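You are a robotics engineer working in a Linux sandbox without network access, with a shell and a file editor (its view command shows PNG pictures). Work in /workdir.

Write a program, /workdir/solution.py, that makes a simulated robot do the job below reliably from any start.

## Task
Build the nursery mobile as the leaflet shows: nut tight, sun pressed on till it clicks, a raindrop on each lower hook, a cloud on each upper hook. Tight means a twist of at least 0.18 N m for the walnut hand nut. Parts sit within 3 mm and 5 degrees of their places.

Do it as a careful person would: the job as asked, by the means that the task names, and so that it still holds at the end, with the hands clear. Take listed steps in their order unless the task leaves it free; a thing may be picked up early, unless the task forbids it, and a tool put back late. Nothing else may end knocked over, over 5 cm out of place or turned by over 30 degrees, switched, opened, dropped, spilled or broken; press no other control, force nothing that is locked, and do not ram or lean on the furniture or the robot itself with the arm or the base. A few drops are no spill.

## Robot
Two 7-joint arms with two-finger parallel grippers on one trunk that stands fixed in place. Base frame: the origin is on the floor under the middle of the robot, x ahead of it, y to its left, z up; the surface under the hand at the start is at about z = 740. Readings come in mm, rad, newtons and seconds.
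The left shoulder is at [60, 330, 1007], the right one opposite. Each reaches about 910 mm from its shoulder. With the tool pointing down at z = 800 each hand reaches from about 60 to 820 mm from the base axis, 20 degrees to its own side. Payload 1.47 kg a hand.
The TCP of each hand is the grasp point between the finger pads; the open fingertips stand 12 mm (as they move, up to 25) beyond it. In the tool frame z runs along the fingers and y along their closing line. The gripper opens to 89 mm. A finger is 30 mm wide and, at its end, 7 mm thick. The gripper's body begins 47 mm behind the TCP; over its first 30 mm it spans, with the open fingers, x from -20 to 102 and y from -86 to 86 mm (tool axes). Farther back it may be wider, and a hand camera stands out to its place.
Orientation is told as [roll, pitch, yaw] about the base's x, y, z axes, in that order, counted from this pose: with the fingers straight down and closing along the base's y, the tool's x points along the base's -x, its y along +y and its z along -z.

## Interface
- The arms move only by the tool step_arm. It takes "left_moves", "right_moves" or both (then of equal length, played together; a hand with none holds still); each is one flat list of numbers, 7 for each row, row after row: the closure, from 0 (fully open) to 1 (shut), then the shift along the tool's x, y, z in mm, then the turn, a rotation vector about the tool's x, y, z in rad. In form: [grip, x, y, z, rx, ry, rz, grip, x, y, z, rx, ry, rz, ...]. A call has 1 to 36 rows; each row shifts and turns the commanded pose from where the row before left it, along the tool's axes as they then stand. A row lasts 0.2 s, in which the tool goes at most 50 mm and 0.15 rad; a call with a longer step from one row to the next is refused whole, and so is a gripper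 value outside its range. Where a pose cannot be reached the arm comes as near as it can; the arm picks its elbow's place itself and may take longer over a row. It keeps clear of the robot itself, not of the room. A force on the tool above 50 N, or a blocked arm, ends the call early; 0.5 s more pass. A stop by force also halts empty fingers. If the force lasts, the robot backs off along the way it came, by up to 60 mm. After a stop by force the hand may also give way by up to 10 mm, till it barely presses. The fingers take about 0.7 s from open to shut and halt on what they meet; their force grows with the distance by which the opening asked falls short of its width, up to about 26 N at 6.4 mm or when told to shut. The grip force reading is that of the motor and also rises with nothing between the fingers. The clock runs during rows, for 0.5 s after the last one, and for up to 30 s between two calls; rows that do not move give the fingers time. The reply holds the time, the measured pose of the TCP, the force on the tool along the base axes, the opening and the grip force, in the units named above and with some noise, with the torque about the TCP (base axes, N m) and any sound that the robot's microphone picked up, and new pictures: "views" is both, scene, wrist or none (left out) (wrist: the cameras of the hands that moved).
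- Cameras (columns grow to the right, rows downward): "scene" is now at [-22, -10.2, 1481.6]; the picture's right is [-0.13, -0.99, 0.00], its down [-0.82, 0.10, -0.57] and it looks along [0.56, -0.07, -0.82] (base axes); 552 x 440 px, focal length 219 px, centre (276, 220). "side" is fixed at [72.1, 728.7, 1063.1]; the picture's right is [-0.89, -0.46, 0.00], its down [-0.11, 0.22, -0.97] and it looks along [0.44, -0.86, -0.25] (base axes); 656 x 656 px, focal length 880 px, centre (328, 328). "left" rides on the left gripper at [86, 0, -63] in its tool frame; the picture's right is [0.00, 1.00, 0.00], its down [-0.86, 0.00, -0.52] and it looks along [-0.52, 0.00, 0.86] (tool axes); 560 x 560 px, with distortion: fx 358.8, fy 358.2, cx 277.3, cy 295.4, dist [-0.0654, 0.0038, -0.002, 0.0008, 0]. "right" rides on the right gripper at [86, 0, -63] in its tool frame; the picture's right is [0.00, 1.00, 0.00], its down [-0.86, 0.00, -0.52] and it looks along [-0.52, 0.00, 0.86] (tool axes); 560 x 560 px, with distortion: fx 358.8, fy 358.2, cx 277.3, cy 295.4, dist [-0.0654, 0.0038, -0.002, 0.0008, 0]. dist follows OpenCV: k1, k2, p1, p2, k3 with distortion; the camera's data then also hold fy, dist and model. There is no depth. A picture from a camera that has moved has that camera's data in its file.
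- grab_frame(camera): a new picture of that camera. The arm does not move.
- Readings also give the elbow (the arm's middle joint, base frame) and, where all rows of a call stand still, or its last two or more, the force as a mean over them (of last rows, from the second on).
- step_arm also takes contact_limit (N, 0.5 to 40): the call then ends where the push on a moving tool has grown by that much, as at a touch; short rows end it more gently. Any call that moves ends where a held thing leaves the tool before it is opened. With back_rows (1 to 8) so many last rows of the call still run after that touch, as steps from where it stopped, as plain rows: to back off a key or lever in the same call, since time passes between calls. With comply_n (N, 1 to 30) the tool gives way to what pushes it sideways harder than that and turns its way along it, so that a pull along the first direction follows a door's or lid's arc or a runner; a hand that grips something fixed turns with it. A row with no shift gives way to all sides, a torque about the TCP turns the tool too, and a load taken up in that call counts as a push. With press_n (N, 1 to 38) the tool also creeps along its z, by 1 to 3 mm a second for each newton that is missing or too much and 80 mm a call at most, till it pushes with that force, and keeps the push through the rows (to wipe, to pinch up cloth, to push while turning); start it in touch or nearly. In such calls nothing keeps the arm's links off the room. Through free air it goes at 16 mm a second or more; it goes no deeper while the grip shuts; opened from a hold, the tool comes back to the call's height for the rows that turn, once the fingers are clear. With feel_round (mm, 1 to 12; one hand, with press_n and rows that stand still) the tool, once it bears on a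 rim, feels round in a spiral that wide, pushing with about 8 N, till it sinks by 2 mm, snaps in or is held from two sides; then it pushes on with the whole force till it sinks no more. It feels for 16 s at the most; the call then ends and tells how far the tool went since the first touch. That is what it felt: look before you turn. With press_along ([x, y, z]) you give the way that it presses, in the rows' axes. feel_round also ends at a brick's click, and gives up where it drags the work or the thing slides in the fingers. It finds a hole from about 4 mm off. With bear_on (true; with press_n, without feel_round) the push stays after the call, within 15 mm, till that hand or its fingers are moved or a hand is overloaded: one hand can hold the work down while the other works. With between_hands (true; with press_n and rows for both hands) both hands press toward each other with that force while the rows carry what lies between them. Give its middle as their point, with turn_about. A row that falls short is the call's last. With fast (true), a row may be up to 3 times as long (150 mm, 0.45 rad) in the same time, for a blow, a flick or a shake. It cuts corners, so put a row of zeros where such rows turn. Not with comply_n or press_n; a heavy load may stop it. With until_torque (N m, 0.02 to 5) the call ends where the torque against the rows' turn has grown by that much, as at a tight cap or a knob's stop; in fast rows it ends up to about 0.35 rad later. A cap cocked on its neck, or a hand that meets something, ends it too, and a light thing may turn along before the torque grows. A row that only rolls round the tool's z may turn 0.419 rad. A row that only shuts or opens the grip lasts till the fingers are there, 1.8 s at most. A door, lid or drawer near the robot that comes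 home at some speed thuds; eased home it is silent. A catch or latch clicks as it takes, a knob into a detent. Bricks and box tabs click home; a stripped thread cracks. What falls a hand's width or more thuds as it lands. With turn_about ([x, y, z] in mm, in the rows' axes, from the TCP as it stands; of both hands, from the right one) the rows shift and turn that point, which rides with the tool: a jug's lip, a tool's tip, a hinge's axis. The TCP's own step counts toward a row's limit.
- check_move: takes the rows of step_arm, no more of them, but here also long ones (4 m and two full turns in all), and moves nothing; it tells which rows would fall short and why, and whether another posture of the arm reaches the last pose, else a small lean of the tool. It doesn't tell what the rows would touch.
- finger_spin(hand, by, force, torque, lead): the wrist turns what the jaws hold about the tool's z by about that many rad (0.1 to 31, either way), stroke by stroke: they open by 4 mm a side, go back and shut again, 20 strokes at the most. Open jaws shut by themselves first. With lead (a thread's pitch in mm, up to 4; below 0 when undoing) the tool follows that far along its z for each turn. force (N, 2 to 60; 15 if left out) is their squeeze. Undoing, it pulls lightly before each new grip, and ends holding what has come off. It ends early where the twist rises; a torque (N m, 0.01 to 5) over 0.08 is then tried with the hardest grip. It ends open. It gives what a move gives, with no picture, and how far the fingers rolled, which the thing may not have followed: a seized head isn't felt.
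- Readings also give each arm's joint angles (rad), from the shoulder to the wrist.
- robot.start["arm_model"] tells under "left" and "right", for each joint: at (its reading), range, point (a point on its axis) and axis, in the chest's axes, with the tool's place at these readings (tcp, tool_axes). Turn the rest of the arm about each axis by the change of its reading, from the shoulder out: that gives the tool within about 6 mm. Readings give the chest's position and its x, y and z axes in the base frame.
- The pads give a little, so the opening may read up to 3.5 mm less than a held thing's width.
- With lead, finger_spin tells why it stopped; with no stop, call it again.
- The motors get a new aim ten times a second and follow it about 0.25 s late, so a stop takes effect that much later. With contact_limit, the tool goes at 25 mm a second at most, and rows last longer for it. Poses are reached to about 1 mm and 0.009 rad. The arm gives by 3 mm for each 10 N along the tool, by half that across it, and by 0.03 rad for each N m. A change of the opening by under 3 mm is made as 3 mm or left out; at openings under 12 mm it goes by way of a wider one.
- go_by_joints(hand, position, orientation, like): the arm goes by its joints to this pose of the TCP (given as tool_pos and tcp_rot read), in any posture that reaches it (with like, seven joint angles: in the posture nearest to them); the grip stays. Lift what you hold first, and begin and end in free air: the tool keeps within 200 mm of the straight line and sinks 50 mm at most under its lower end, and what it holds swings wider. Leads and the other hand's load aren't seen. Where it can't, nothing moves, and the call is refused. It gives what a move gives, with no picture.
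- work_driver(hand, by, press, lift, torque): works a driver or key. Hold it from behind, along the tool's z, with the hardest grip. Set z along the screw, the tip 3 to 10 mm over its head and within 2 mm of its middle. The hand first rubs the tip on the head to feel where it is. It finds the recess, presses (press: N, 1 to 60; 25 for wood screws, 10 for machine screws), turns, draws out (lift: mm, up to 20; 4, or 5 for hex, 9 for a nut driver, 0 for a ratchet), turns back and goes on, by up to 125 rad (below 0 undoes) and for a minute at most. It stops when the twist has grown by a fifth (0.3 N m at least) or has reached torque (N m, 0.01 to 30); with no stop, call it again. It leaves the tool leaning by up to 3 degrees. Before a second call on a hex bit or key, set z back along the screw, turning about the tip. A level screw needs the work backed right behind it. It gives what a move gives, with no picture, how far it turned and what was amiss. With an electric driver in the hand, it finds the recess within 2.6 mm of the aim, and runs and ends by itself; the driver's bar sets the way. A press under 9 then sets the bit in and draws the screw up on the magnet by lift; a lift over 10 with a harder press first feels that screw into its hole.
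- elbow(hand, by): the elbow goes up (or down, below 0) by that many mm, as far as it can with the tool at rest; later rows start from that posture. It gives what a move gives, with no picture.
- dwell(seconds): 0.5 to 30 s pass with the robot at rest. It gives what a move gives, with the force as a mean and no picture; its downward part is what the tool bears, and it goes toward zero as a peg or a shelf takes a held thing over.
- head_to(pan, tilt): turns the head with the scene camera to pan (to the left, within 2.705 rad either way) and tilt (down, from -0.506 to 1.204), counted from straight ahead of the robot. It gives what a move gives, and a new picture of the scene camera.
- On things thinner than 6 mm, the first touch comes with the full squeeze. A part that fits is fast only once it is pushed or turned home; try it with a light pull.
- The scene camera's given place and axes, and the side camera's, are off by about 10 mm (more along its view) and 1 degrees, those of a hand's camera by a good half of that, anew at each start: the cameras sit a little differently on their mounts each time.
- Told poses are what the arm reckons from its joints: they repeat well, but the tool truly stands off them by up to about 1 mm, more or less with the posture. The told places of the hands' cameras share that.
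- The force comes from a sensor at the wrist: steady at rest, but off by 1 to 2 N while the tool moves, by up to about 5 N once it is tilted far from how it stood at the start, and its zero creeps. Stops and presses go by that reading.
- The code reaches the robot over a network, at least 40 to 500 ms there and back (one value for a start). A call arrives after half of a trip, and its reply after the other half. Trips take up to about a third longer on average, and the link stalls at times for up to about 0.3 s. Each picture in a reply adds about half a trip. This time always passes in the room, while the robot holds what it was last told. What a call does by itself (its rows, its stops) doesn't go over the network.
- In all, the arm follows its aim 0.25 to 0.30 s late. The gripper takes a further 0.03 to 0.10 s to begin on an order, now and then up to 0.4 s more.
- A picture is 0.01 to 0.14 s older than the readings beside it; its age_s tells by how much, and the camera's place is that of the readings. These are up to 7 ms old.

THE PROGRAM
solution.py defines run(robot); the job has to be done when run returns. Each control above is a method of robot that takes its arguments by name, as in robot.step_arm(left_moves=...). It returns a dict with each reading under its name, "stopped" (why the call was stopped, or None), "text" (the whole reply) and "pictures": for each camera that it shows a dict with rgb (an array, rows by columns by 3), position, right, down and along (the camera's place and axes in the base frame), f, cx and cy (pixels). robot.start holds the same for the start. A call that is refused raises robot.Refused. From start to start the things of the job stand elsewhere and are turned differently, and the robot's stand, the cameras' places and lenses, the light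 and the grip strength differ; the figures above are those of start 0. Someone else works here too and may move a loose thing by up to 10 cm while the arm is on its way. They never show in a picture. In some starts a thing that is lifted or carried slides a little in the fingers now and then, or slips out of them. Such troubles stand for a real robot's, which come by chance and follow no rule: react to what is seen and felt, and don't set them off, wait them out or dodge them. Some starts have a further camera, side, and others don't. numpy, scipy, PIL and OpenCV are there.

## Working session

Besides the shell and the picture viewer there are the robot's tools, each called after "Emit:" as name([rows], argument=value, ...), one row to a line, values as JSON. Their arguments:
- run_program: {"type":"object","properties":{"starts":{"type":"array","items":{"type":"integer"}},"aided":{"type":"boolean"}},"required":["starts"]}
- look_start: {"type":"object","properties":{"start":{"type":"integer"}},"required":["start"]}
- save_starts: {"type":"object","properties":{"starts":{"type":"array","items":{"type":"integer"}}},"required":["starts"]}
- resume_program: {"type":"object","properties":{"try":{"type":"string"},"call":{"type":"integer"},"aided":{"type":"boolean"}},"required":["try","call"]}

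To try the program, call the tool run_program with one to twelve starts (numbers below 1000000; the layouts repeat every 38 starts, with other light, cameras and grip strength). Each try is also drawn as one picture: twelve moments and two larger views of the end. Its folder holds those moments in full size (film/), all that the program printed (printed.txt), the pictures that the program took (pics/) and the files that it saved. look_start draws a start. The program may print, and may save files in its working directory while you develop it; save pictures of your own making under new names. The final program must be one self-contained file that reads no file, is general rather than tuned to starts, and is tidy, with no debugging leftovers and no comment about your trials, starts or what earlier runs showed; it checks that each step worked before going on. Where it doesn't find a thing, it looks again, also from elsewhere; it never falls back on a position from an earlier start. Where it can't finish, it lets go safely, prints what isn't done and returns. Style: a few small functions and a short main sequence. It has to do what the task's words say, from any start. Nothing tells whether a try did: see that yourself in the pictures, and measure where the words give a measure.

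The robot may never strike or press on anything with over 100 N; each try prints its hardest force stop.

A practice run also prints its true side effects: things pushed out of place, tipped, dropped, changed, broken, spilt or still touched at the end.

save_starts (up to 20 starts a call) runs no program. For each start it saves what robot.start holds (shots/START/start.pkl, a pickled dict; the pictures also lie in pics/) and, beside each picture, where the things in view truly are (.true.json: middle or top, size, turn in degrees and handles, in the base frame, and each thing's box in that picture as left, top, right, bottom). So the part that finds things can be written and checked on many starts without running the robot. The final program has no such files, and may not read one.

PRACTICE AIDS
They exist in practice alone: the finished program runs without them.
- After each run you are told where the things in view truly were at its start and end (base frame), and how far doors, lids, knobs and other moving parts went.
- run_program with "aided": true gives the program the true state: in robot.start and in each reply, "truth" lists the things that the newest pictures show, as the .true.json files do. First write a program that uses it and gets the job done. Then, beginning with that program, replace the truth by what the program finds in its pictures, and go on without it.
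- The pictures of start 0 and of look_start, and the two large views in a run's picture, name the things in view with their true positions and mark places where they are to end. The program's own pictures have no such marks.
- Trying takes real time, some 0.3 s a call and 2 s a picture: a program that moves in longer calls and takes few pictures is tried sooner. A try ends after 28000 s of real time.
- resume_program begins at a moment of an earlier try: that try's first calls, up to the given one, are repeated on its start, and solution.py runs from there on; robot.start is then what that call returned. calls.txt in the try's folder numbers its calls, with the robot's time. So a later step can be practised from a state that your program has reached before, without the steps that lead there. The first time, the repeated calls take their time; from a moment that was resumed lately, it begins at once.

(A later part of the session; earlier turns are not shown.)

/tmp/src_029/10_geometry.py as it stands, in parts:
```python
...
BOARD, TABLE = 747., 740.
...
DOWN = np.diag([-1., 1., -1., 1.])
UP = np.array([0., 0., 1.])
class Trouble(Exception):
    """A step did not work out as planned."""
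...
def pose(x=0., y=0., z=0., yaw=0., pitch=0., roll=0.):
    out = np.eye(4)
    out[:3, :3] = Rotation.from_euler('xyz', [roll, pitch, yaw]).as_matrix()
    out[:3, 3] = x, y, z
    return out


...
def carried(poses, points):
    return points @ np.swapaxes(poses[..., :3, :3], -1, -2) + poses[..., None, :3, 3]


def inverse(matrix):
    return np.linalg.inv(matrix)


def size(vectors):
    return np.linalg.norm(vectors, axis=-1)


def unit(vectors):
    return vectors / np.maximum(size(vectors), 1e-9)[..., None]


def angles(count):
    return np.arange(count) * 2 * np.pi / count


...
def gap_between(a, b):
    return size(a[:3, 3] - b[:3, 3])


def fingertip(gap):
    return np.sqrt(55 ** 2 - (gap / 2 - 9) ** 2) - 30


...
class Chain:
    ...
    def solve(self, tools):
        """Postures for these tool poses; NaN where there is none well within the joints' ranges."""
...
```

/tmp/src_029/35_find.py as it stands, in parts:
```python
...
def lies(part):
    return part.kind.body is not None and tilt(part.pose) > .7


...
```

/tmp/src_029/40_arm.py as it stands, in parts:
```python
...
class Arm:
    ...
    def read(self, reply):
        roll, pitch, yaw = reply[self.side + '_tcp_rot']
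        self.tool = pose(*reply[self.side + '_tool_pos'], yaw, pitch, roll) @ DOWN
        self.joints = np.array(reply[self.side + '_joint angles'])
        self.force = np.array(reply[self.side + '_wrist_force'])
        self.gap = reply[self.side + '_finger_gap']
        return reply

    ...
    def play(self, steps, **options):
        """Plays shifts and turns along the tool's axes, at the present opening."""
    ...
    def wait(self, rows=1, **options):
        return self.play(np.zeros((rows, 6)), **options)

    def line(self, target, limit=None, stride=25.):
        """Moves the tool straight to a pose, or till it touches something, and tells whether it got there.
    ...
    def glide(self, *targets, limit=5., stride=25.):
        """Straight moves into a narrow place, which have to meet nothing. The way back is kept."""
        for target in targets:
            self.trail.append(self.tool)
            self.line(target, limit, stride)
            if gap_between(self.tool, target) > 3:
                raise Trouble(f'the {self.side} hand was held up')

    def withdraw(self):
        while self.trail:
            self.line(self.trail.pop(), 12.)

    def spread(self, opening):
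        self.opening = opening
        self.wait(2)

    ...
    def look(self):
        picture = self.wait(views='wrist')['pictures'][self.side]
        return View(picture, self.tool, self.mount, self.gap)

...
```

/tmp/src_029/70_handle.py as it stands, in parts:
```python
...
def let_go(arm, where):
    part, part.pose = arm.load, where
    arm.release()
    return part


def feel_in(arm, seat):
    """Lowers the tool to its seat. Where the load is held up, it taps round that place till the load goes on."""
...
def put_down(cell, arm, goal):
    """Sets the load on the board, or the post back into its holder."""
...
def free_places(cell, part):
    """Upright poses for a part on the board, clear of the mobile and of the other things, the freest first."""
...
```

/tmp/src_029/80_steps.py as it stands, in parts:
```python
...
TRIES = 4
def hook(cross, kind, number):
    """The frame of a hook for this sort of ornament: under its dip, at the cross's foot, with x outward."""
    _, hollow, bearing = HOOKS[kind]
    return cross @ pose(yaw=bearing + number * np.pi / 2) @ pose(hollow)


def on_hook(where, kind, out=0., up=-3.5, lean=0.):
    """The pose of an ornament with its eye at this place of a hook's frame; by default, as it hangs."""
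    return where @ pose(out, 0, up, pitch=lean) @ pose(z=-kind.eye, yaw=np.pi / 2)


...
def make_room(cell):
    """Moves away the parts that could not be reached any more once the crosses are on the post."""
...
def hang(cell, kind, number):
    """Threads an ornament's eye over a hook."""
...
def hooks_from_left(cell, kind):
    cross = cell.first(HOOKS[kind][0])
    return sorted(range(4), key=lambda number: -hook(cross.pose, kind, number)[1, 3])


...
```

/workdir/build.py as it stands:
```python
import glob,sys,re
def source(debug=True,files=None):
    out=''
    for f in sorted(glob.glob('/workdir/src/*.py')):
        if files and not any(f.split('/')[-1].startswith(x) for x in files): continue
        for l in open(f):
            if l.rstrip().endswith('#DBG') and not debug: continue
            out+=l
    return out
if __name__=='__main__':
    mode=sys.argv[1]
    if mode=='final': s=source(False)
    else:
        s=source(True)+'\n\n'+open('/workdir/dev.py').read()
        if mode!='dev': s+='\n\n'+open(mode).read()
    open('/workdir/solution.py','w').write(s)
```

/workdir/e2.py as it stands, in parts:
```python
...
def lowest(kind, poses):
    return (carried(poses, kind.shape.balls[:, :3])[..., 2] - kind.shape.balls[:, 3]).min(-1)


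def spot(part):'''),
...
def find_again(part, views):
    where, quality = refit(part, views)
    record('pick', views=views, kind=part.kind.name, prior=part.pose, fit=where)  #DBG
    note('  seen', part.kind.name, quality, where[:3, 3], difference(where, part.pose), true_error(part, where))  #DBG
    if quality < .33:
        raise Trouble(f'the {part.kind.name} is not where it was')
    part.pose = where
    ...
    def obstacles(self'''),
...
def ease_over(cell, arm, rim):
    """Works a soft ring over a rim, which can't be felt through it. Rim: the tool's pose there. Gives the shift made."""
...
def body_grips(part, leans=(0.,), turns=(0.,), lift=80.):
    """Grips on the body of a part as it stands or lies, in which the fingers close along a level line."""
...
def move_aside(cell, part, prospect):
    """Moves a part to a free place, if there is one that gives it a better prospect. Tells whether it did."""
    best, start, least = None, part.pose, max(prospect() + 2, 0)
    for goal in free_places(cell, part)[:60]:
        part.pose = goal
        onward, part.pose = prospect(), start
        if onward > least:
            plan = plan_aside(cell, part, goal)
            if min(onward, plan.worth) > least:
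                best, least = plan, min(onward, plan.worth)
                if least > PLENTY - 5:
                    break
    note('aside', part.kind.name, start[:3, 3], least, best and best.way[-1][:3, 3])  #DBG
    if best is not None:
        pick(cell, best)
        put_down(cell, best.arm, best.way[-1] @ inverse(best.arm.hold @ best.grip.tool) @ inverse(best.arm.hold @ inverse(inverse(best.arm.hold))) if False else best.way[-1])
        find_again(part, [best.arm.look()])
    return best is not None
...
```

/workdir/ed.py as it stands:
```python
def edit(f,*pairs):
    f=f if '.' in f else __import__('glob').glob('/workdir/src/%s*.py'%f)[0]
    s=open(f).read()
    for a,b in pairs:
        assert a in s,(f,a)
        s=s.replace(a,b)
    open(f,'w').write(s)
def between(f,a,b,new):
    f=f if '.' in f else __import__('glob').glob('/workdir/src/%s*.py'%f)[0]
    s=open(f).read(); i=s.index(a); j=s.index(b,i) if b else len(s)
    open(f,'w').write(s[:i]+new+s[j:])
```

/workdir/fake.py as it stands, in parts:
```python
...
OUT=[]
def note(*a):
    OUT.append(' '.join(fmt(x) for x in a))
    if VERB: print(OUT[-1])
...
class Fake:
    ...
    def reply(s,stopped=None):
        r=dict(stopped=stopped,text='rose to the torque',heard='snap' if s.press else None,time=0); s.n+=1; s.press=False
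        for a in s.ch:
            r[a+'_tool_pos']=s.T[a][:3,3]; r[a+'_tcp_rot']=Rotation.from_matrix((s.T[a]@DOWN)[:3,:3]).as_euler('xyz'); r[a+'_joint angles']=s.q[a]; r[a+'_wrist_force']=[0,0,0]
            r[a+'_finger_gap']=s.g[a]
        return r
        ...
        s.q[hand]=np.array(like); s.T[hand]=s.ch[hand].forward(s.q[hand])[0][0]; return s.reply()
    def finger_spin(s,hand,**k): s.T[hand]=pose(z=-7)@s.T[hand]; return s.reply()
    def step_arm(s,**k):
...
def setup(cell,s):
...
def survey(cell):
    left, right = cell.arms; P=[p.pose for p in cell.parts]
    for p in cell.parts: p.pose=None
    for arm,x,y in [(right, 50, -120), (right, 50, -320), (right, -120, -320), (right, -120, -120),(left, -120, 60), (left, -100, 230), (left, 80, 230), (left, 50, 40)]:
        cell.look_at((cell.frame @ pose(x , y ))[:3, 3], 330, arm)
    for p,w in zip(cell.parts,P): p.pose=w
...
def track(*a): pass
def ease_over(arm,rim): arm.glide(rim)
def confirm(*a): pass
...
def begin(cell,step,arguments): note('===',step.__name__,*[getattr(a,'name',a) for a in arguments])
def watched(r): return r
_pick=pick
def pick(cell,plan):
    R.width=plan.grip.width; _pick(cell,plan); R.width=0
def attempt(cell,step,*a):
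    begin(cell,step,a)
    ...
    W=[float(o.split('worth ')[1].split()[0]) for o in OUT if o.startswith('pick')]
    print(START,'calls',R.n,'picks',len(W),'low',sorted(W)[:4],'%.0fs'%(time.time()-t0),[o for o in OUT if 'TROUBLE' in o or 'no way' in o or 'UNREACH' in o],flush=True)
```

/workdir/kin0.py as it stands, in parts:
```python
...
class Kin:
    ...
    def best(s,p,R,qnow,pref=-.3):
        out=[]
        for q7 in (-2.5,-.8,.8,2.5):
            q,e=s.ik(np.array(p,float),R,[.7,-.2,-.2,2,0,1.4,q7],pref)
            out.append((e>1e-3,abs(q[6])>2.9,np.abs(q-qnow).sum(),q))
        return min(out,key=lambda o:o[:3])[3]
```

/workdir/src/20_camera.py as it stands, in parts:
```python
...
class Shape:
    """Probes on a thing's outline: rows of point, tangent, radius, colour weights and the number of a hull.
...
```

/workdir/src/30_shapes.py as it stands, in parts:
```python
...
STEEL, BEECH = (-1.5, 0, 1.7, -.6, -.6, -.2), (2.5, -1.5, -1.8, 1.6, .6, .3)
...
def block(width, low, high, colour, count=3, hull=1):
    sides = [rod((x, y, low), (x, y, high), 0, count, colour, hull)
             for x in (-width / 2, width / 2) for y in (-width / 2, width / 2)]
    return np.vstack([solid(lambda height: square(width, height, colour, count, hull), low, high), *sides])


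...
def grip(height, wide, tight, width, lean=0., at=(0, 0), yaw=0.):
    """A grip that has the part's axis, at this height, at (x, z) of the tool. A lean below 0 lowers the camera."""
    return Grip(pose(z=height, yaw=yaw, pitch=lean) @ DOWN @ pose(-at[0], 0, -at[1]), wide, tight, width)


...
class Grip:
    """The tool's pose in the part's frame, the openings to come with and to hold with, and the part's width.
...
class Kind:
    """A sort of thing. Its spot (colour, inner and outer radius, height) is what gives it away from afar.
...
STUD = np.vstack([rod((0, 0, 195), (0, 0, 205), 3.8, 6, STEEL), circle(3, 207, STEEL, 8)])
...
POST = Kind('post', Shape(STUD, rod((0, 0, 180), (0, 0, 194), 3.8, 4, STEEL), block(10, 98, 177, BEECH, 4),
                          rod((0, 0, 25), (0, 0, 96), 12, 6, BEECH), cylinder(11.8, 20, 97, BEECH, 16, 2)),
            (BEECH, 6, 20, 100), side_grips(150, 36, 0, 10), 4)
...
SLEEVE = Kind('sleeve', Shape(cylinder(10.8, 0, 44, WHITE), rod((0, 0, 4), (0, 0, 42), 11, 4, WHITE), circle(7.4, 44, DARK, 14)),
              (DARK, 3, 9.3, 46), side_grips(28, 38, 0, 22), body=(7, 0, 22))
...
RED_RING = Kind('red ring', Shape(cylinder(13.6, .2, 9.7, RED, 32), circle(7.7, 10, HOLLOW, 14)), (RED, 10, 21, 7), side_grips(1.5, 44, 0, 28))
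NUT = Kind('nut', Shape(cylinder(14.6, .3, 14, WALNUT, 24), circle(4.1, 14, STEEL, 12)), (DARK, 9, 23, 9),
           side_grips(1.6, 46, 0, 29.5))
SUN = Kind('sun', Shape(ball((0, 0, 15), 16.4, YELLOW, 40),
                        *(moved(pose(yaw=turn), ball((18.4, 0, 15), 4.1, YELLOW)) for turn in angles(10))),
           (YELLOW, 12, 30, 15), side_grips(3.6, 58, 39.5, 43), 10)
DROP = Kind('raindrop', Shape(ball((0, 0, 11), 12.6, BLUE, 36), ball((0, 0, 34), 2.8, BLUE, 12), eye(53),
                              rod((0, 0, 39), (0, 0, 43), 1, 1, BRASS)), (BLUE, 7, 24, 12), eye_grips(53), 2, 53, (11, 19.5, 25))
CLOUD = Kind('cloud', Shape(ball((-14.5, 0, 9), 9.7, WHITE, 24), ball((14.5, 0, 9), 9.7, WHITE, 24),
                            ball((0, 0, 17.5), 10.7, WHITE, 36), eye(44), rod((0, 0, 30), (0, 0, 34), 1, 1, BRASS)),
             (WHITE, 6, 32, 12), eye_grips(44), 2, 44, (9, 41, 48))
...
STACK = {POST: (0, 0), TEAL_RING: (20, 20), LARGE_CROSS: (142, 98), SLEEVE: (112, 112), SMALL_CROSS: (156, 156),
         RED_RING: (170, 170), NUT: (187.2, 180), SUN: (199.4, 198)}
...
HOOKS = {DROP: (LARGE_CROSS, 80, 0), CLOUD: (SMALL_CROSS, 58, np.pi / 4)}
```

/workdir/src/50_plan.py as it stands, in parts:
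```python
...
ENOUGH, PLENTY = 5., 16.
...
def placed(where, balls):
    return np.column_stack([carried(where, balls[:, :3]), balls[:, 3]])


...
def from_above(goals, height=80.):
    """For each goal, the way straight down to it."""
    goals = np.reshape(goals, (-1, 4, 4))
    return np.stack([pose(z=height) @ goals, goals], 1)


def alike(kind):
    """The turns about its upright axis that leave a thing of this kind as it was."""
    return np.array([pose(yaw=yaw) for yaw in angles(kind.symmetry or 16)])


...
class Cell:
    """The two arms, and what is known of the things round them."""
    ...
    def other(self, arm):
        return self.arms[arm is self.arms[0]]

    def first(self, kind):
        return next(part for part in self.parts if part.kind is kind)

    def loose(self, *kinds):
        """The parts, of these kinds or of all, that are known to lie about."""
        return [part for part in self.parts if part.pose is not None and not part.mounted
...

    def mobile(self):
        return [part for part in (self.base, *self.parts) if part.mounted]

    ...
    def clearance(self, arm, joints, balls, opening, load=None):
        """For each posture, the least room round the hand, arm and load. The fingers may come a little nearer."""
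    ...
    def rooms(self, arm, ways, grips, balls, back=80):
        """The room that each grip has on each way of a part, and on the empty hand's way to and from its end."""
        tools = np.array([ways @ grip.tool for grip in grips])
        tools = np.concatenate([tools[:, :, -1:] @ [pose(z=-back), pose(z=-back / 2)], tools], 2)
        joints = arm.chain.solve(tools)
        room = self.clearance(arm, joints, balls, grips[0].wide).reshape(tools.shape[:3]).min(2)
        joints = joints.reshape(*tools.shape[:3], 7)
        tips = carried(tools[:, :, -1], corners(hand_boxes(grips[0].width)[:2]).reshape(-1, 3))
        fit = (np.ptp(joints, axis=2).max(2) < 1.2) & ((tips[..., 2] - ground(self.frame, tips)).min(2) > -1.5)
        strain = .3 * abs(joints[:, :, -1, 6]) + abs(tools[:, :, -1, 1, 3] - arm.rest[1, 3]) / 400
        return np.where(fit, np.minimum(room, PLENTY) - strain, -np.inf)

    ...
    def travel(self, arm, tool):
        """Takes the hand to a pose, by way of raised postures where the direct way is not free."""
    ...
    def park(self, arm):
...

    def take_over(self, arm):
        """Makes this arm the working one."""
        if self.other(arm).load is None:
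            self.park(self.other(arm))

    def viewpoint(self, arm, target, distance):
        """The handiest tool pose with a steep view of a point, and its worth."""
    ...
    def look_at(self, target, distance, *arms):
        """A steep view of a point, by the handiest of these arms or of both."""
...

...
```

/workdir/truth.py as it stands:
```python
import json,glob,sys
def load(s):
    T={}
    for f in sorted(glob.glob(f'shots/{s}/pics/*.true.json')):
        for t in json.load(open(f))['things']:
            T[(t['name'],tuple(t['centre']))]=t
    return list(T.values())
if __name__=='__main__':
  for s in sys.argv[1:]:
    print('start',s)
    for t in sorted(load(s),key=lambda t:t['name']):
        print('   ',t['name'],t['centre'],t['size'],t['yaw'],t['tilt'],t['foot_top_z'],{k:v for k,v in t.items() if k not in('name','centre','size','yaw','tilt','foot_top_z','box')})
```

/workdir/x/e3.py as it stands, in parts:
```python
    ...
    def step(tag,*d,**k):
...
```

```bash
cd /workdir; python - <<'EOF'
s=open('e2.py').read()
i=s.index("        put_down(cell, best.arm, best.way[-1] @ inverse(best.arm.hold @")
s=s[:i]+'''        put_down(cell, best.arm, best.way[-1] @ best.grip.tool)
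        find_again(part, [best.arm.look()])
    return best is not None


def plan_to_right(cell, part):
    """The best plan to take a lying part by its body and hold it upright for the other hand."""
    places = np.array([[pose(x, 0, 1010, yaw)] for x in (300, 360) for yaw in angles(12)])
    return cell.plan(part, places, cell.obstacles(part), body_grips(part))


def offer(cell, plan):
    """Holds a part that lay on its side upright, and sees with both cameras how it is turned."""
    arm, part = plan.arm, plan.part
    cell.travel(arm, plan.way[-1] @ plan.grip.tool)
    part.pose = arm.tool @ arm.hold
    find_again(part, [cell.look_at(spot(part), 230, cell.other(arm)), arm.look()])


def fetch(cell, kind, ways, ignored=()):
    """Takes a part of this kind in a grip that suits one of the ways, on which the ignored things don't count."""
    def planned(part):
        return plan_to_right(cell, part) if lies(part) else cell.plan(part, ways, cell.obstacles(part, *ignored))

    if not cell.loose(kind):
        raise Trouble(f'no {kind.name} is to be seen')
    plan = max(map(planned, cell.loose(kind)), key=lambda plan: plan.worth + 4 * lies(plan.part))
    part = plan.part
    for thing in sorted(cell.loose(), key=lambda thing: size(spot(thing) - spot(part)))[:3]:
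        movable = thing.kind is not POST or lies(thing)
        if plan.worth < ENOUGH and movable and move_aside(cell, thing, lambda: planned(part).worth):
            plan = planned(part)
    pick(cell, plan)
    if lies(part):
        offer(cell, plan)
        plan = planned(part)
        pick(cell, plan)
    return plan


def put_back(cell, arm):
    """Sets the load down where it came from or at a free place, else on whatever is under it."""
    cell.take_over(arm)
    arm.load.pose = arm.origin
    goals = np.array([arm.origin] * int(arm.origin[2, 3] < 800) + free_places(cell, arm.load)[:80])
    room = cell.rooms(arm, from_above(goals), [replace(arm.grip, tool=inverse(arm.hold))], cell.obstacles())[0]
    for goal in goals[np.argsort(-np.minimum(room, 0), kind='stable')[:3]]:
        with suppress(Trouble):
            return put_down(cell, arm, goal @ inverse(arm.hold))
        arm.withdraw()
    arm.line(pose(z=BOARD + 25 - arm.tool[2, 3]) @ arm.tool, 3.)
    let_go(arm, None)


def recover(cell):
    """Frees both hands, putting back what they still hold."""
    for arm in cell.arms:
        arm.withdraw()
        if arm.load is not None:
            arm.spread(0.)
            if arm.gap < 1.2:
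                arm.load.pose, arm.load = None, None
    for arm in cell.arms:
        if arm.load is not None:
            put_back(cell, arm)
\'\'\')
between('70','def put_down','def free_places',\'\'\'def put_down(cell, arm, seat):
    """Sets the load on the board, or the post back into its holder. Seat: the tool's pose there."""
    cell.travel(arm, pose(z=80) @ seat)
    arm.glide(pose(z=30) @ seat)
    if arm.load.kind is POST and not lies(arm.load):
        feel_in(arm, seat)
    else:
        arm.line(pose(z=-.7) @ seat, 2.5, 2.5)
    let_go(arm, seat @ arm.hold)


\'\'\')
edit('30',("BASE = Kind(","SHAFT = Shape(STUD, block(10, 115, 178, BEECH, 5))\\nBASE = Kind("))
edit('80',("return post, Shape(STUD, block(10, 115, 178, BEECH, 5)), 200","return post, SHAFT, 200"),
("""        ease_over(arm, pose(z=78) @ seat)
        seat = pose(z=(seat @ inverse(arm.grip.tool) - seat @ arm.hold)[2, 3]) @ seat
""","""        seat = ease_over(cell, arm, pose(z=78) @ seat) @ seat
"""),
("""        starts = from_above(part.pose @ alike(part.kind))
        return max(cell.rooms(arm, starts, part.kind.grips[:1 if part.kind is DROP else 3], balls).max() for arm in cell.arms)

    for part in cell.loose(SLEEVE, RED_RING, NUT, SUN, DROP, CLOUD):
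""","""        starts = from_above(part.pose @ alike(part.kind))
        grips = body_grips(part) if lies(part) else part.kind.grips[:1 if part.kind is DROP else 3]
        return max(cell.rooms(arm, starts, grips, balls).max() for arm in cell.arms)

    for part in cell.loose(SLEEVE, RED_RING, NUT, SUN, DROP, CLOUD):
"""),
("""    along = unit(.45 * UP - .55 * arm.tool[2, :3])
    arm.wait(6, press_n=25, bear_on=True, press_along=along.tolist())
    note('steady', arm.side, arm.tool[:3, 3], arm.force)  #DBG
""","""    along, steps = unit(.45 * UP - .55 * arm.tool[2, :3]), np.zeros((6, 6))
    for _ in range(4):
        arm.play(steps, press_n=25, bear_on=True, press_along=along.tolist())
        sideways = (arm.force - idle) * [1, 1, 0]
        note('steady', arm.side, arm.tool[:3, 3], arm.force, 'idle', idle)  #DBG
        if size(sideways) < 3:
            break
        steps[0, :3] = .17 * sideways @ arm.tool[:3, :3]
"""),
("""    arm.glide(tool @ pose(z=-12))
    if arm.line""","""    arm.glide(tool @ pose(z=-12))
    arm.wait(3)
    idle = arm.force
    if arm.line"""),
("""        nut.pose = pose(z=arm.tool[2, 3] - tool[2, 3]) @ tool @ inverse(NUT.grips[0].tool)
""","""        nut.pose[2, 3] = max(seat, nut.pose[2, 3] - reply['fingers rolled'] * 1.25 / (2 * np.pi))
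"""),
("""    nut = cell.first(NUT)
    left, right""","""    nut, seat = cell.first(NUT), cell.first(POST).pose[2, 3] + STACK[NUT][1]
    left, right"""),
("""    tool = nut.pose @ NUT.grips[0].tool
    arm.glide(tool)
""","""    arm.glide(nut.pose @ NUT.grips[0].tool)
"""),
("""    cell.park(arm)
    cell.other(arm).withdraw()
    if nut.pose[2, 3] > cell.first(POST).pose[2, 3] + STACK[NUT][1] + 2.5:
""","""    cell.other(arm).withdraw()
    if nut.pose[2, 3] > seat + 2:
"""),
("""    for tries_left in reversed(range(TRIES)):
        try:
            return step(cell, *arguments)
""","""    for tries in range(TRIES):
        try:
            if tries and cell.frame is not None:
                survey(cell)
                make_room(cell)
            return step(cell, *arguments)
"""),
("""            if not tries_left:
                raise
            if cell.frame is not None:
                survey(cell)
""","""            if tries == TRIES - 1:
                raise
"""),
("TRIES = 4","TRIES = 6"),
)
'''
open('e2.py','w').write(s)
EOF
cp -r src /tmp/src_e1; python e2.py && sed -i 's/^def ease_over(arm,rim): arm.glide(rim)/def ease_over(cell,arm,rim):\n    arm.glide(rim); cell.look_at((arm.tool@arm.hold)[:3,3]+40*UP,220,cell.other(arm)); o=cell.other(arm); note("across",unit((o.tool@o.mount)[:3,3]-(arm.tool@arm.hold)[:3,3]),arm.tool[:3,2]); cell.park(o); return np.eye(4)/; s/def finger_spin(s,hand,\*\*k): s.T\[hand\]=pose(z=-7)@s.T\[hand\]; return s.reply()/def finger_spin(s,hand,**k): return {**s.reply(),"fingers rolled":38}/' fake.py; export OMP_NUM_THREADS=1; (python fake.py 0 19 > /tmp/f1.txt &  python fake.py 19 38 > /tmp/f2.txt; wait); cat /tmp/f1.txt /tmp/f2.txt
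```

```text
0 calls 337 picks 19 low [9.15, 9.72, 14.72, 14.77] 18s []
Not finished, because no free way for the right arm. Not in place: teal ring, large cross, sleeve, small cross, red ring, nut, sun, raindrop, cloud, raindrop, cloud, raindrop, cloud, raindrop, cloud.
1 calls 55 picks 3 low [15.08, 15.25, 15.4] 5s ['no way [[-0. -0.6 0.  1.8 -0.  2.  0. ]\n [ 0.8 -0.2 0.  2.2 0.1 0.9 -0.3]] [123.8 -35.7] [2 40 40]', 'TROUBLE stack teal ring no free way for the right arm', 'no way [[ 0.7 0.6 0.  1.4 -0.1 1.7 -0.1]\n [-0. -0.6 0.  1.8 0.  2. -0. ]] [-10.6 123.9] [2 40 40]']
2 calls 343 picks 20 low [9.15, 14.71, 14.78, 14.82] 25s []
Not finished, because no free way for the right arm. Not in place: teal ring, large cross, sleeve, small cross, red ring, nut, sun, raindrop, cloud, raindrop, cloud, raindrop, cloud, raindrop, cloud.
3 calls 96 picks 6 low [6.97, 14.48, 14.58, 14.82] 7s ['no way [[-0. -0.6 0.  1.8 -0.  2.  0. ]\n [ 0.8 -0.  0.  2.  0.1 0.9 -0.3]] [103.3 -36.6] [2 40 40]', 'TROUBLE stack teal ring no free way for the right arm', 'no way [[ 0.5 0.7 0.  1.4 0.1 1.8 0.1]\n [-0. -0.6 0.  1.8 0.  2. -0. ]] [-10.6 123.9] [2 40 40]']
4 calls 330 picks 18 low [9.15, 9.72, 14.28, 14.62] 21s []
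Not finished, because no free way for the right arm. Not in place: teal ring, large cross, sleeve, small cross, red ring, nut, sun, raindrop, cloud, raindrop, cloud, raindrop, cloud, raindrop, cloud.
5 calls 69 picks 4 low [9.87, 14.76, 14.87, 15.08] 6s ['no way [[-0. -0.6 0.  1.8 -0.  2.  0. ]\n [ 0.8 -0.2 0.  2.2 0.1 0.9 -0.3]] [123.8 -35.5] [2 40 40]', 'TROUBLE stack teal ring no free way for the right arm', 'no way [[ 0.7 0.6 0.  1.4 -0.1 1.7 -0.1]\n [-0. -0.6 0.  1.8 0.  2. -0. ]] [-10.6 123.9] [2 40 40]']
Not finished, because no free way for the right arm. Not in place: teal ring, large cross, sleeve, small cross, red ring, nut, sun, raindrop, cloud, raindrop, cloud, raindrop, cloud, raindrop, cloud.
6 calls 94 picks 6 low [9.95, 14.3, 14.8, 15.05] 8s ['no way [[-0. -0.6 0.  1.8 -0.  2.  0. ]\n [ 0.8 -0.2 0.  2.2 0.1 0.9 -0.3]] [123.8 -35.5] [2 40 40]', 'TROUBLE stack teal ring no free way for the right arm', 'no way [[ 0.7 0.6 0.  1.4 -0.1 1.7 -0.1]\n [-0. -0.6 0.  1.8 0.  2. -0. ]] [-10.6 123.9] [2 40 40]']
7 calls 317 picks 18 low [9.72, 12.89, 14.11, 14.2] 19s []
8 calls 335 picks 19 low [9.69, 10.84, 12.65, 14.43] 18s []
Not finished, because no free way for the right arm. Not in place: teal ring, large cross, sleeve, small cross, red ring, nut, sun, raindrop, cloud, raindrop, cloud, raindrop, cloud, raindrop, cloud.
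9 calls 58 picks 3 low [9.87, 15.08, 15.17] 7s ['no way [[-0. -0.6 0.  1.8 -0.  2.  0. ]\n [ 0.8 -0.2 0.  2.2 0.1 0.9 -0.3]] [123.8 -35.5] [2 40 40]', 'TROUBLE stack teal ring no free way for the right arm', 'no way [[ 0.7 0.6 0.  1.4 -0.1 1.7 -0.1]\n [-0. -0.6 0.  1.8 0.  2. -0. ]] [-10.6 123.9] [2 40 40]']
Not finished, because no free way for the right arm. Not in place: teal ring, large cross, sleeve, small cross, red ring, nut, sun, raindrop, cloud, raindrop, cloud, raindrop, cloud, raindrop, cloud.
10 calls 54 picks 3 low [9.28, 15.25, 15.4] 5s ['no way [[-0. -0.6 0.  1.8 -0.  2.  0. ]\n [ 0.8 -0.  0.  2.  0.1 0.9 -0.3]] [103.3 -36.6] [2 40 40]', 'TROUBLE stack teal ring no free way for the right arm', 'no way [[ 0.5 0.7 0.  1.4 0.1 1.8 0.1]\n [-0. -0.6 0.  1.8 0.  2. -0. ]] [-10.6 123.9] [2 40 40]']
11 calls 320 picks 18 low [8.95, 13.08, 14.3, 14.39] 21s []
Not finished, because no free way for the right arm. Not in place: teal ring, large cross, sleeve, small cross, red ring, nut, sun, raindrop, cloud, raindrop, cloud, raindrop, cloud, raindrop, cloud.
12 calls 82 picks 5 low [9.93, 14.79, 14.8, 14.87] 6s ['no way [[-0. -0.6 0.  1.8 -0.  2.  0. ]\n [ 0.8 -0.  0.  2.  0.1 0.9 -0.3]] [103.3 -36.6] [2 40 40]', 'TROUBLE stack teal ring no free way for the right arm', 'no way [[ 0.5 0.7 0.  1.4 0.1 1.8 0.1]\n [-0. -0.6 0.  1.8 0.  2. -0. ]] [-10.6 123.9] [2 40 40]']
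Not finished, because no free way for the right arm. Not in place: teal ring, large cross, sleeve, small cross, red ring, nut, sun, raindrop, cloud, raindrop, cloud, raindrop, cloud, raindrop, cloud.
13 calls 79 picks 5 low [14.85, 14.88, 15.25, 15.38] 7s ['no way [[-0. -0.6 0.  1.8 -0.  2.  0. ]\n [ 0.8 -0.  0.  2.  0.1 0.9 -0.3]] [103.3 -36.6] [2 40 40]', 'TROUBLE stack teal ring no free way for the right arm', 'no way [[ 0.5 0.7 0.  1.4 0.1 1.8 0.1]\n [-0. -0.6 0.  1.8 0.  2. -0. ]] [-10.6 123.9] [2 40 40]']
Not finished, because no free way for the right arm. Not in place: teal ring, large cross, sleeve, small cross, red ring, nut, sun, raindrop, cloud, raindrop, cloud, raindrop, cloud, raindrop, cloud.
14 calls 69 picks 4 low [9.96, 14.85, 15.25, 15.61] 7s ['no way [[-0. -0.6 0.  1.8 -0.  2.  0. ]\n [ 0.8 -0.  0.  2.  0.1 0.9 -0.3]] [103.3 -36.6] [2 40 40]', 'TROUBLE stack teal ring no free way for the right arm', 'no way [[ 0.5 0.7 0.  1.4 0.1 1.8 0.1]\n [-0. -0.6 0.  1.8 0.  2. -0. ]] [-10.6 123.9] [2 40 40]']
Not finished, because no free way for the right arm. Not in place: teal ring, large cross, sleeve, small cross, red ring, nut, sun, raindrop, cloud, raindrop, cloud, raindrop, cloud, raindrop, cloud.
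15 calls 95 picks 6 low [9.74, 14.27, 14.79, 14.79] 8s ['no way [[-0. -0.6 0.  1.8 -0.  2.  0. ]\n [ 0.6 -0.2 0.  2.2 0.3 1. -1.1]] [123.8 -29.4] [2 40 40]', 'TROUBLE stack teal ring no free way for the right arm', 'no way [[ 0.7 0.7 0.  1.3 0.2 1.8 0.2]\n [-0. -0.6 0.  1.8 0.  2. -0. ]] [-10.6 123.9] [2 40 40]']
16 calls 344 picks 20 low [8.95, 10.04, 14.43, 14.51] 24s []
Not finished, because no free way for the right arm. Not in place: teal ring, large cross, sleeve, small cross, red ring, nut, sun, raindrop, cloud, raindrop, cloud, raindrop, cloud, raindrop, cloud.
17 calls 70 picks 4 low [9.93, 14.98, 15.0, 15.25] 6s ['no way [[-0. -0.6 0.  1.8 -0.  2.  0. ]\n [ 0.8 -0.  0.  2.  0.1 0.9 -0.3]] [103.3 -36.6] [2 40 40]', 'TROUBLE stack teal ring no free way for the right arm', 'no way [[ 0.5 0.7 0.  1.4 0.1 1.8 0.1]\n [-0. -0.6 0.  1.8 0.  2. -0. ]] [-10.6 123.9] [2 40 40]']
Not finished, because no free way for the right arm. Not in place: teal ring, large cross, sleeve, small cross, red ring, nut, sun, raindrop, cloud, raindrop, cloud, raindrop, cloud, raindrop, cloud.
18 calls 109 picks 7 low [9.95, 12.03, 14.75, 14.77] 9s ['no way [[-0. -0.6 0.  1.8 -0.  2.  0. ]\n [ 0.8 -0.2 0.  2.2 0.1 0.9 -0.3]] [123.8 -35.5] [2 40 40]', 'TROUBLE stack teal ring no free way for the right arm', 'no way [[ 0.7 0.6 0.  1.4 -0.1 1.7 -0.1]\n [-0. -0.6 0.  1.8 0.  2. -0. ]] [-10.6 123.9] [2 40 40]']
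19 calls 347 picks 20 low [9.04, 14.38, 14.57, 14.69] 19s []
Not finished, because no free way for the right arm. Not in place: sun, raindrop, cloud, raindrop, cloud, raindrop, cloud, raindrop, cloud.
20 calls 180 picks 10 low [6.86, 9.85, 14.67, 14.76] 28s ['no way [[ 1.  0.9 0.  1.2 -0.7 1.3 -1.1]\n [-0. -0.6 0.  1.8 -0.  2.  0. ]] [ 32.7 123.8] [2 40 40]', 'TROUBLE stack sun no free way for the right arm']
Not finished, because no free way for the right arm. Not in place: teal ring, large cross, sleeve, small cross, red ring, nut, sun, raindrop, cloud, raindrop, cloud, raindrop, cloud, raindrop, cloud.
21 calls 69 picks 4 low [9.77, 14.87, 15.06, 15.08] 5s ['no way [[-0. -0.6 0.  1.8 -0.  2.  0. ]\n [ 0.8 -0.2 0.  2.2 0.1 0.9 -0.3]] [123.8 -35.5] [2 40 40]', 'TROUBLE stack teal ring no free way for the right arm', 'no way [[ 0.7 0.6 0.  1.4 -0.1 1.7 -0.1]\n [-0. -0.6 0.  1.8 0.  2. -0. ]] [-10.6 123.9] [2 40 40]']
Not finished, because no free way for the right arm. Not in place: teal ring, large cross, sleeve, small cross, red ring, nut, sun, raindrop, cloud, raindrop, cloud, raindrop, cloud, raindrop, cloud.
22 calls 44 picks 2 low [9.91, 15.25] 4s ['no way [[-0. -0.6 0.  1.8 -0.  2.  0. ]\n [ 0.8 -0.  0.  2.  0.1 0.9 -0.3]] [103.3 -36.6] [2 40 40]', 'TROUBLE stack teal ring no free way for the right arm', 'no way [[ 0.5 0.7 0.  1.4 0.1 1.8 0.1]\n [-0. -0.6 0.  1.8 0.  2. -0. ]] [-10.6 123.9] [2 40 40]']
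Not finished, because no free way for the right arm. Not in place: teal ring, large cross, sleeve, small cross, red ring, nut, sun, raindrop, cloud, raindrop, cloud, raindrop, cloud, raindrop, cloud.
23 calls 54 picks 3 low [5.12, 14.83, 15.25] 4s ['no way [[-0. -0.6 0.  1.8 -0.  2.  0. ]\n [ 0.8 -0.  0.  2.  0.1 0.9 -0.3]] [103.3 -36.6] [2 40 40]', 'TROUBLE stack teal ring no free way for the right arm', 'no way [[ 0.5 0.7 0.  1.4 0.1 1.8 0.1]\n [-0. -0.6 0.  1.8 0.  2. -0. ]] [-10.6 123.9] [2 40 40]']
24 calls 348 picks 20 low [11.71, 12.28, 12.84, 14.47] 18s []
Not finished, because no free way for the right arm. Not in place: teal ring, large cross, sleeve, small cross, red ring, nut, sun, raindrop, cloud, raindrop, cloud, raindrop, cloud, raindrop, cloud.
25 calls 97 picks 6 low [2.04, 14.7, 14.8, 14.88] 22s ['no way [[-0. -0.6 0.  1.8 -0.  2.  0. ]\n [ 0.8 -0.  0.  2.  0.1 0.9 -0.3]] [103.3 -36.6] [2 40 40]', 'TROUBLE stack teal ring no free way for the right arm', 'no way [[ 0.5 0.7 0.  1.4 0.1 1.8 0.1]\n [-0. -0.6 0.  1.8 0.  2. -0. ]] [-10.6 123.9] [2 40 40]']
Not finished, because no free way for the right arm. Not in place: teal ring, large cross, sleeve, small cross, red ring, nut, sun, raindrop, cloud, raindrop, cloud, raindrop, cloud, raindrop, cloud.
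26 calls 71 picks 4 low [14.53, 14.93, 15.08, 15.27] 7s ['no way [[-0. -0.6 0.  1.8 -0.  2.  0. ]\n [ 0.6 -0.2 0.  2.2 0.3 1. -1.1]] [123.8 -29.4] [2 40 40]', 'TROUBLE stack teal ring no free way for the right arm', 'no way [[ 0.7 0.7 0.  1.3 0.2 1.8 0.2]\n [-0. -0.6 0.  1.8 0.  2. -0. ]] [-10.6 123.9] [2 40 40]']
Not finished, because no free way for the right arm. Not in place: teal ring, large cross, sleeve, small cross, red ring, nut, sun, raindrop, cloud, raindrop, cloud, raindrop, cloud, raindrop, cloud.
27 calls 71 picks 4 low [9.8, 14.03, 14.92, 15.27] 7s ['no way [[-0. -0.6 0.  1.8 -0.  2.  0. ]\n [ 0.8 0.5 0.  1.2 -0.  1.5 -0.3]] [102.4 -31.6] [2 40 38]', 'TROUBLE stack teal ring no free way for the right arm', 'no way [[ 0.7 0.7 0.  1.3 -0.3 1.7 -0.5]\n [-0. -0.6 0.  1.8 0.  2. -0. ]] [-10.6 123.9] [2 40 40]']
28 calls 319 picks 18 low [9.81, 13.07, 14.11, 14.23] 17s []
Not finished, because no free way for the right arm. Not in place: teal ring, large cross, sleeve, small cross, red ring, nut, sun, raindrop, cloud, raindrop, cloud, raindrop, cloud, raindrop, cloud.
29 calls 84 picks 5 low [14.6, 14.9, 15.23, 15.37] 8s ['no way [[-0. -0.6 0.  1.8 -0.  2.  0. ]\n [ 0.8 -0.1 0.  2.1 0.1 0.9 -0.2]] [104.3 -35. ] [2 40 40]', 'TROUBLE stack teal ring no free way for the right arm', 'no way [[ 0.5 0.5 0.  1.6 0.1 1.7 0.1]\n [-0. -0.6 0.  1.8 0.  2. -0. ]] [-10.6 123.9] [2 40 40]']
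30 calls 355 picks 20 low [8.14, 8.29, 14.29, 14.69] 20s []
31 calls 331 picks 19 low [5.78, 9.24, 13.33, 14.17] 19s []
Not finished, because no free way for the right arm. Not in place: teal ring, large cross, sleeve, small cross, red ring, nut, sun, raindrop, cloud, raindrop, cloud, raindrop, cloud, raindrop, cloud.
32 calls 82 picks 5 low [9.96, 14.67, 15.03, 15.25] 7s ['no way [[-0. -0.6 0.  1.8 -0.  2.  0. ]\n [ 0.8 -0.  0.  2.  0.1 0.9 -0.3]] [103.3 -36.6] [2 40 40]', 'TROUBLE stack teal ring no free way for the right arm', 'no way [[ 0.5 0.7 0.  1.4 0.1 1.8 0.1]\n [-0. -0.6 0.  1.8 0.  2. -0. ]] [-10.6 123.9] [2 40 40]']
Not finished, because no free way for the right arm. Not in place: teal ring, large cross, sleeve, small cross, red ring, nut, sun, raindrop, cloud, raindrop, cloud, raindrop, cloud, raindrop, cloud.
33 calls 81 picks 5 low [9.95, 14.22, 14.78, 15.08] 7s ['no way [[-0. -0.6 0.  1.8 -0.  2.  0. ]\n [ 0.8 -0.2 0.  2.2 0.1 0.9 -0.3]] [123.8 -35.5] [2 40 40]', 'TROUBLE stack teal ring no free way for the right arm', 'no way [[ 0.7 0.6 0.  1.4 -0.1 1.7 -0.1]\n [-0. -0.6 0.  1.8 0.  2. -0. ]] [-10.6 123.9] [2 40 40]']
34 calls 346 picks 20 low [9.15, 9.59, 10.87, 13.54] 21s []
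Not finished, because no free way for the right arm. Not in place: teal ring, large cross, sleeve, small cross, red ring, nut, sun, raindrop, cloud, raindrop, cloud, raindrop, cloud, raindrop, cloud.
35 calls 54 picks 3 low [7.67, 15.13, 15.25] 5s ['no way [[-0. -0.6 0.  1.8 -0.  2.  0. ]\n [ 0.8 -0.  0.  2.  0.1 0.9 -0.3]] [103.3 -36.6] [2 40 40]', 'TROUBLE stack teal ring no free way for the right arm', 'no way [[ 0.5 0.7 0.  1.4 0.1 1.8 0.1]\n [-0. -0.6 0.  1.8 0.  2. -0. ]] [-10.6 123.9] [2 40 40]']
36 calls 332 picks 19 low [13.15, 14.1, 14.46, 14.54] 20s []
37 calls 372 picks 22 low [9.14, 14.6, 14.69, 14.77] 22s []<string>:1264: UserWarning: Gimbal lock detected. Setting third angle to zero since it is not possible to uniquely determine all angles.
<string>:617: UserWarning: Gimbal lock detected. Setting third angle to zero since it is not possible to uniquely determine all angles.
```

```bash
cd /workdir; cat > e3.py <<'EOF'
from ed import *
between('50','    def viewpoint','    def look_twice','''    def viewpoint(self, arm, target, distance):
        """The handiest tool pose with a steep view of a point, and its worth. It faces a load of the other hand."""
        sight, other = unit(np.array([0, -.16, 1])) * distance, self.other(arm)
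        leans = (0, .3) if other.load is None else (0, -.3, -.55)
        tools = np.array([pose(yaw=yaw, pitch=lean) @ DOWN for yaw in angles(12) for lean in leans])
        tools[:, :3, 3] = target - carried(tools @ arm.mount, sight[None])[:, 0]
        joints = arm.chain.solve(tools)
        room = self.clearance(arm, joints, np.vstack([self.obstacles(), *self.busy(other)]), arm.opening)
        worth = np.minimum(room, 30) - 100 * (room < 15) - 4 * np.nan_to_num(size(joints - arm.joints))
        if other.load is not None:
            worth += 20 * unit((tools @ arm.mount)[:, :3, 3] - target) @ (other.tool[:3, 2] + UP)
        return tools[np.argmax(worth)], worth.max()

    def look_at(self, target, distance, *arms):
        """A steep view of a point, by the handiest of these arms or of both."""
        tool, worth, arm = max(((*self.viewpoint(arm, target, distance), arm) for arm in arms or self.arms),
                               key=lambda choice: choice[1])
        if worth < -50:
            raise Trouble('there is no room to look')
        self.take_over(arm)
        self.travel(arm, tool)
        return arm.look()

''')
EOF
python e3.py; python - <<'EOF'
s=open('/workdir/fake.py').read()
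s=s.replace("""[o for o in OUT if 'TROUBLE' in o or 'no way' in o or 'UNREACH' in o]""","""[o[:90] for o in OUT if 'TROUBLE' in o or 'UNREACH' in o or (os.environ.get('G') and o.startswith(os.environ['G']))]""")
s=s.replace("def watched(r): return r","def watched(r): return r\n_print=print\ndef print(*a,**k):\n    if not str(a[0]).startswith('Not fin'): _print(*a,**k)\nimport warnings; warnings.simplefilter('ignore')")
s=s.replace("""note("across",unit((o.tool@o.mount)[:3,3]-(arm.tool@arm.hold)[:3,3]),arm.tool[:3,2])""","""e=unit((o.tool@o.mount)[:3,3]-(arm.tool@arm.hold)[:3,3]); note("across",arm.side,"zen %.0f az %.0f"%(np.degrees(np.arccos(e[2])),np.degrees(np.arccos(unit(e[:2])@unit(arm.tool[:2,2])))))""")
open('/workdir/fake.py','w').write(s)
EOF
export OMP_NUM_THREADS=1 G=across; (python fake.py 0 19 > /tmp/f1.txt &  python fake.py 19 38 > /tmp/f2.txt; wait); cat /tmp/f1.txt /tmp/f2.txt | cut -d' ' -f1,5-8,11- | cut -c1-150
```

```text
0 19 low [9.15, 9.72, 19s ['across left zen 33 az 59']
1 3 low [15.08, 15.25, ['TROUBLE stack teal ring there is no room to look']
2 20 low [9.15, 14.71, 23s ['across left zen 33 az 59']
3 20 low [6.97, 14.3, 18s ['across left zen 46 az 84']
4 18 low [9.15, 9.72, 22s ['across left zen 33 az 59']
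5 4 low [9.87, 14.76, 5s ['TROUBLE stack teal ring there is no room to look']
6 6 low [9.95, 14.3, 7s ['TROUBLE stack teal ring there is no room to look']
7 18 low [9.72, 12.89, 19s ['across left zen 46 az 1']
8 19 low [9.69, 10.84, 19s ['across left zen 46 az 24']
9 3 low [9.87, 15.08, ['TROUBLE stack teal ring there is no room to look']
10 18 low [8.95, 9.28, 30s ['across left zen 46 az 84']
11 18 low [8.95, 13.08, 22s ['across right zen 46 az 24']
12 20 low [9.93, 14.3, 19s ['across left zen 46 az 84']
13 20 low [8.95, 13.85, 20s ['across left zen 46 az 84']
14 18 low [-6.92, 8.95, 46s ['across left zen 46 az 84', 'TROUBLE hang cloud 0 there is no room to take the cloud']
15 20 low [9.74, 14.27, 23s ['across left zen 46 az 54']
16 20 low [8.95, 10.04, 25s ['across right zen 46 az 24']
17 18 low [9.93, 12.54, 17s ['across left zen 46 az 84']
18 7 low [9.95, 12.03, 6s ['TROUBLE stack teal ring there is no room to look']
19 20 low [9.04, 14.38, 20s ['across left zen 46 az 9']
20 10 low [6.86, 9.85, 26s ['across left zen 46 az 24', 'TROUBLE stack sun no free way for the right arm']
21 4 low [9.77, 14.87, 5s ['TROUBLE stack teal ring there is no room to look']
22 17 low [8.95, 9.91, 30s ['across left zen 46 az 84']
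23 17 low [5.12, 13.24, 17s ['across left zen 46 az 84']
24 20 low [11.71, 12.28, 19s ['across right zen 46 az 44']
25 20 low [2.04, 14.63, 35s ['across left zen 46 az 84']
26 19 low [11.04, 13.09, 24s ['across left zen 46 az 54']
27 4 low [9.8, 14.03, 6s ['TROUBLE stack teal ring there is no room to look']
28 18 low [9.81, 13.07, 18s ['across left zen 46 az 9']
29 19 low [8.19, 14.3, 22s ['across left zen 46 az 54']
30 20 low [8.14, 8.29, 22s ['across left zen 33 az 59']
31 19 low [5.78, 9.24, 20s ['across left zen 33 az 24']
32 19 low [9.96, 14.3, 21s ['across left zen 46 az 84']
33 5 low [9.95, 14.22, 6s ['TROUBLE stack teal ring there is no room to look']
34 20 low [9.15, 9.59, 21s ['across left zen 33 az 59']
35 17 low [7.67, 12.8, 20s ['across left zen 46 az 84']
36 19 low [13.15, 14.1, 17s ['across left zen 46 az 9']
37 22 low [9.14, 14.6, 20s ['across right zen 46 az 24']
```

```bash
cd /workdir; cat > e4.py <<'EOF'
from ed import *
edit('50',("""        strain = .3 * abs(joints[:, :, -1, 6]) + abs(tools[:, :, -1, 1, 3] - arm.rest[1, 3]) / 400
""","""        wrists = tools[:, :, -1, 1, 3] - 800 * tools[:, :, -1, 1, 2]
        strain = .3 * abs(joints[:, :, -1, 6]) + np.maximum(0, 1 - wrists / arm.rest[1, 3])
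"""),
('''        """Makes this arm the working one."""
        if self.other(arm).load is None:
            self.park(self.other(arm))
''','''        """Makes this arm the working one. If it stands in the other one's way out, it goes first."""
        if self.other(arm).load is None:
            try:
                self.park(self.other(arm))
            except Trouble:
                self.park(arm)
                self.park(self.other(arm))
'''))
EOF
python e4.py; python truth.py 14 | grep cloud | cut -c1-150; python truth.py 14 | grep post | cut -c1-100;  export OMP_NUM_THREADS=1 G=across; (for s in 1 5 6 9 14; do python fake.py $s; done > /tmp/f1.txt &  for s in 18 20 21 27 33; do python fake.py $s; done > /tmp/f2.txt; wait); cat /tmp/f1.txt /tmp/f2.txt | cut -d' ' -f1,5-8,11- | cut -c1-150
```

```text
    white felt cloud [416.0, -109.0, 774.0] [48.0, 22.0, 55.0] -67.0 0 [747.0, 802.0] {}
    white felt cloud [410.0, -245.0, 767.0] [48.0, 22.0, 55.0] -18.0 0 [740.0, 795.0] {}
    white felt cloud [288.0, -50.0, 774.0] [48.0, 22.0, 55.0] -27.0 0 [747.0, 802.0] {}
    white felt cloud [523.0, -251.0, 748.0] [48.0, 22.0, 55.0] -18.0 103 [727.0, 768.0] {}
    mobile post [578.0, 199.0, 852.0] [24.0, 24.0, 207.0] -91.0 0 [749.0, 956.0] {}
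1 17 low [8.81, 8.92, 19s ['across right zen 46 az 44']
5 18 low [8.92, 9.08, 19s ['across right zen 46 az 44']
6 20 low [8.92, 9.28, 22s ['across right zen 46 az 44']
9 17 low [7.12, 8.92, 23s ['across right zen 46 az 44']
14 18 low [-6.97, 8.78, 46s ['across left zen 46 az 24', 'TROUBLE hang cloud 0 there is no room to take the cloud']
18 21 low [9.28, 10.72, 23s ['across right zen 46 az 44']
20 19 low [5.14, 5.44, 35s ['across left zen 46 az 24']
21 18 low [8.55, 8.92, 21s ['across left zen 46 az 24']
27 18 low [9.9, 9.93, 19s ['across left zen 46 az 24']
33 19 low [8.92, 9.28, 21s ['across right zen 46 az 44']
```

```bash
cd /workdir; cat > e5.py <<'EOF'
from ed import *
between('70','def body_grips','def move_aside','''def body_grips(part, leans=(), turns=(0.,), lift=80.):
    """Grips on the body of a part as it stands or lies, in which the fingers close along a level line."""
    height, tight, width = part.kind.body
    x, y, _ = part.pose[:3, 2 if lies(part) else 1]
    centre = carried(part.pose, height * UP[None])[0]
    styles = [(0, 0, 9), (0, 9, 9), (0, -9, 9)] + [(lean, 9 * np.sign(lean), 6.5) for lean in leans]
    tools = [pose(*centre + rise * UP, np.arctan2(y, x) + turn + flip, lean) @ DOWN
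             @ pose(aside, 0, depth - fingertip(tight or width))
             for rise in (0, 4.5) for lean, aside, depth in styles for turn in turns for flip in (0, np.pi)]
    return [Grip(inverse(part.pose) @ tool, width + 13, tight, width, lift) for tool in tools]


def plan_aside(cell, part, goal):
    """The best plan to take a part to a place on the board, in any grip. Leaning ones reach in under the mobile."""
    choices = [] if lies(part) else [part.kind.grips + part.kind.spare_grips]
    if part.kind.body:
        choices.append(body_grips(part, (.35, -.35, .7, -.7, 1.1), (0., .6, -.6) if part.kind is DROP else (0.,), 12.))
    plans = [cell.plan(part, from_above(goal), cell.obstacles(part), grips) for grips in choices]
    return max(plans, key=lambda plan: min(plan.worth, ENOUGH))


''')
EOF
python e5.py; cat > fake2.py <<'EOF'
# dropped ornaments near the finished mobile: can they be fetched and hung?
import sys
src=open('fake.py').read().split("for START in")[0]
exec(src)
rng=np.random.default_rng(int(sys.argv[1])); ok=0; N=int(sys.argv[2])
for n in range(N):
    START=int(rng.integers(38)); OUT.clear(); R=Fake(); cell=Cell(R); setup(cell,START); foot=cell.base.pose@pose(z=4)
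    for k,(_,h) in STACK.items(): p=cell.first(k); p.pose=foot@pose(z=h); p.mounted=True
    jobs=[(k,i) for k in HOOKS for i in hooks_from_left(cell,k)]; j=int(rng.integers(8))
    for k,i in jobs[:j]:
        p=min(cell.loose(k),key=lambda p:gap_between(p.pose,foot)); p.pose=on_hook(hook(cell.first(HOOKS[k][0]).pose,k,i),k); p.mounted=True
    for p in cell.loose():
        if gap_between(p.pose,foot)<150: p.pose=None
    k,i=jobs[j]; p=next(p for p in cell.parts if p.kind is k and not p.mounted)
    while True:
        H=hook(cell.first(HOOKS[k][0]).pose,k,i); c=(H@pose(34+rng.normal()*25,rng.normal()*25))[:3,3]; yaw=rng.uniform(0,7); lying=rng.random()<.85
        c=floor_under(cell.frame,c)
        if lying:
            T=pose(*c,yaw)@pose(pitch=1.7 if k is DROP else 1.6)@pose(z=-12,yaw=np.pi/2+(rng.uniform(0,3) if k is DROP else 0)); T[2,3]+=c[2]-1-lowest(k,T)
        else: T=pose(*c,yaw)
        b=placed(T,k.shape.balls); r=size(b[:,:2]-foot[:2,3]); p.pose=None
        if ((r-b[:,3]).min()>65 if c[2]<760 else (r-b[:,3]).min()>29) and (cdist(b[:,:3],cell.obstacles(cell.base)[:,:3])-cell.obstacles(cell.base)[:,3]-b[:,3:]).min()>0: break
    p.pose=T
    for q in cell.loose(k):
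        if q is not p: q.pose=None
    t0=time.time(); res='ok'
    try: make_room(cell); hang(cell,k,i)
    except Trouble as e: res=str(e)
    ok+=res=='ok'
    print(START,k.name,j,'lies' if lying else 'stands',carried(inverse(cell.frame),c[None])[0].round(),'r %.0f'%size(c[:2]-foot[:2,3]),'yaw-radial %.0f'%((np.degrees(yaw-np.arctan2(*(c-foot[:3,3])[1::-1]))+90)%180-90),res,'%.0fs'%(time.time()-t0),[o.split('worth ')[1][:12] for o in OUT if o.startswith('pick')],flush=True)
print('ok',ok,N)
EOF
export OMP_NUM_THREADS=1; python fake.py 14 | cut -c1-150; (timeout 500 python fake2.py 1 16 > /tmp/f1.txt &  timeout 500 python fake2.py 2 16 > /tmp/f2.txt; wait); cat /tmp/f1.txt /tmp/f2.txt | cut -c1-170
```

```text
14 calls 333 picks 19 low [2.01, 8.78, 8.88, 14.15] 83s []
Still running in the background as job /tmp/bash_jobs.1000/b1b03bff3d77 (pid 7654).
```

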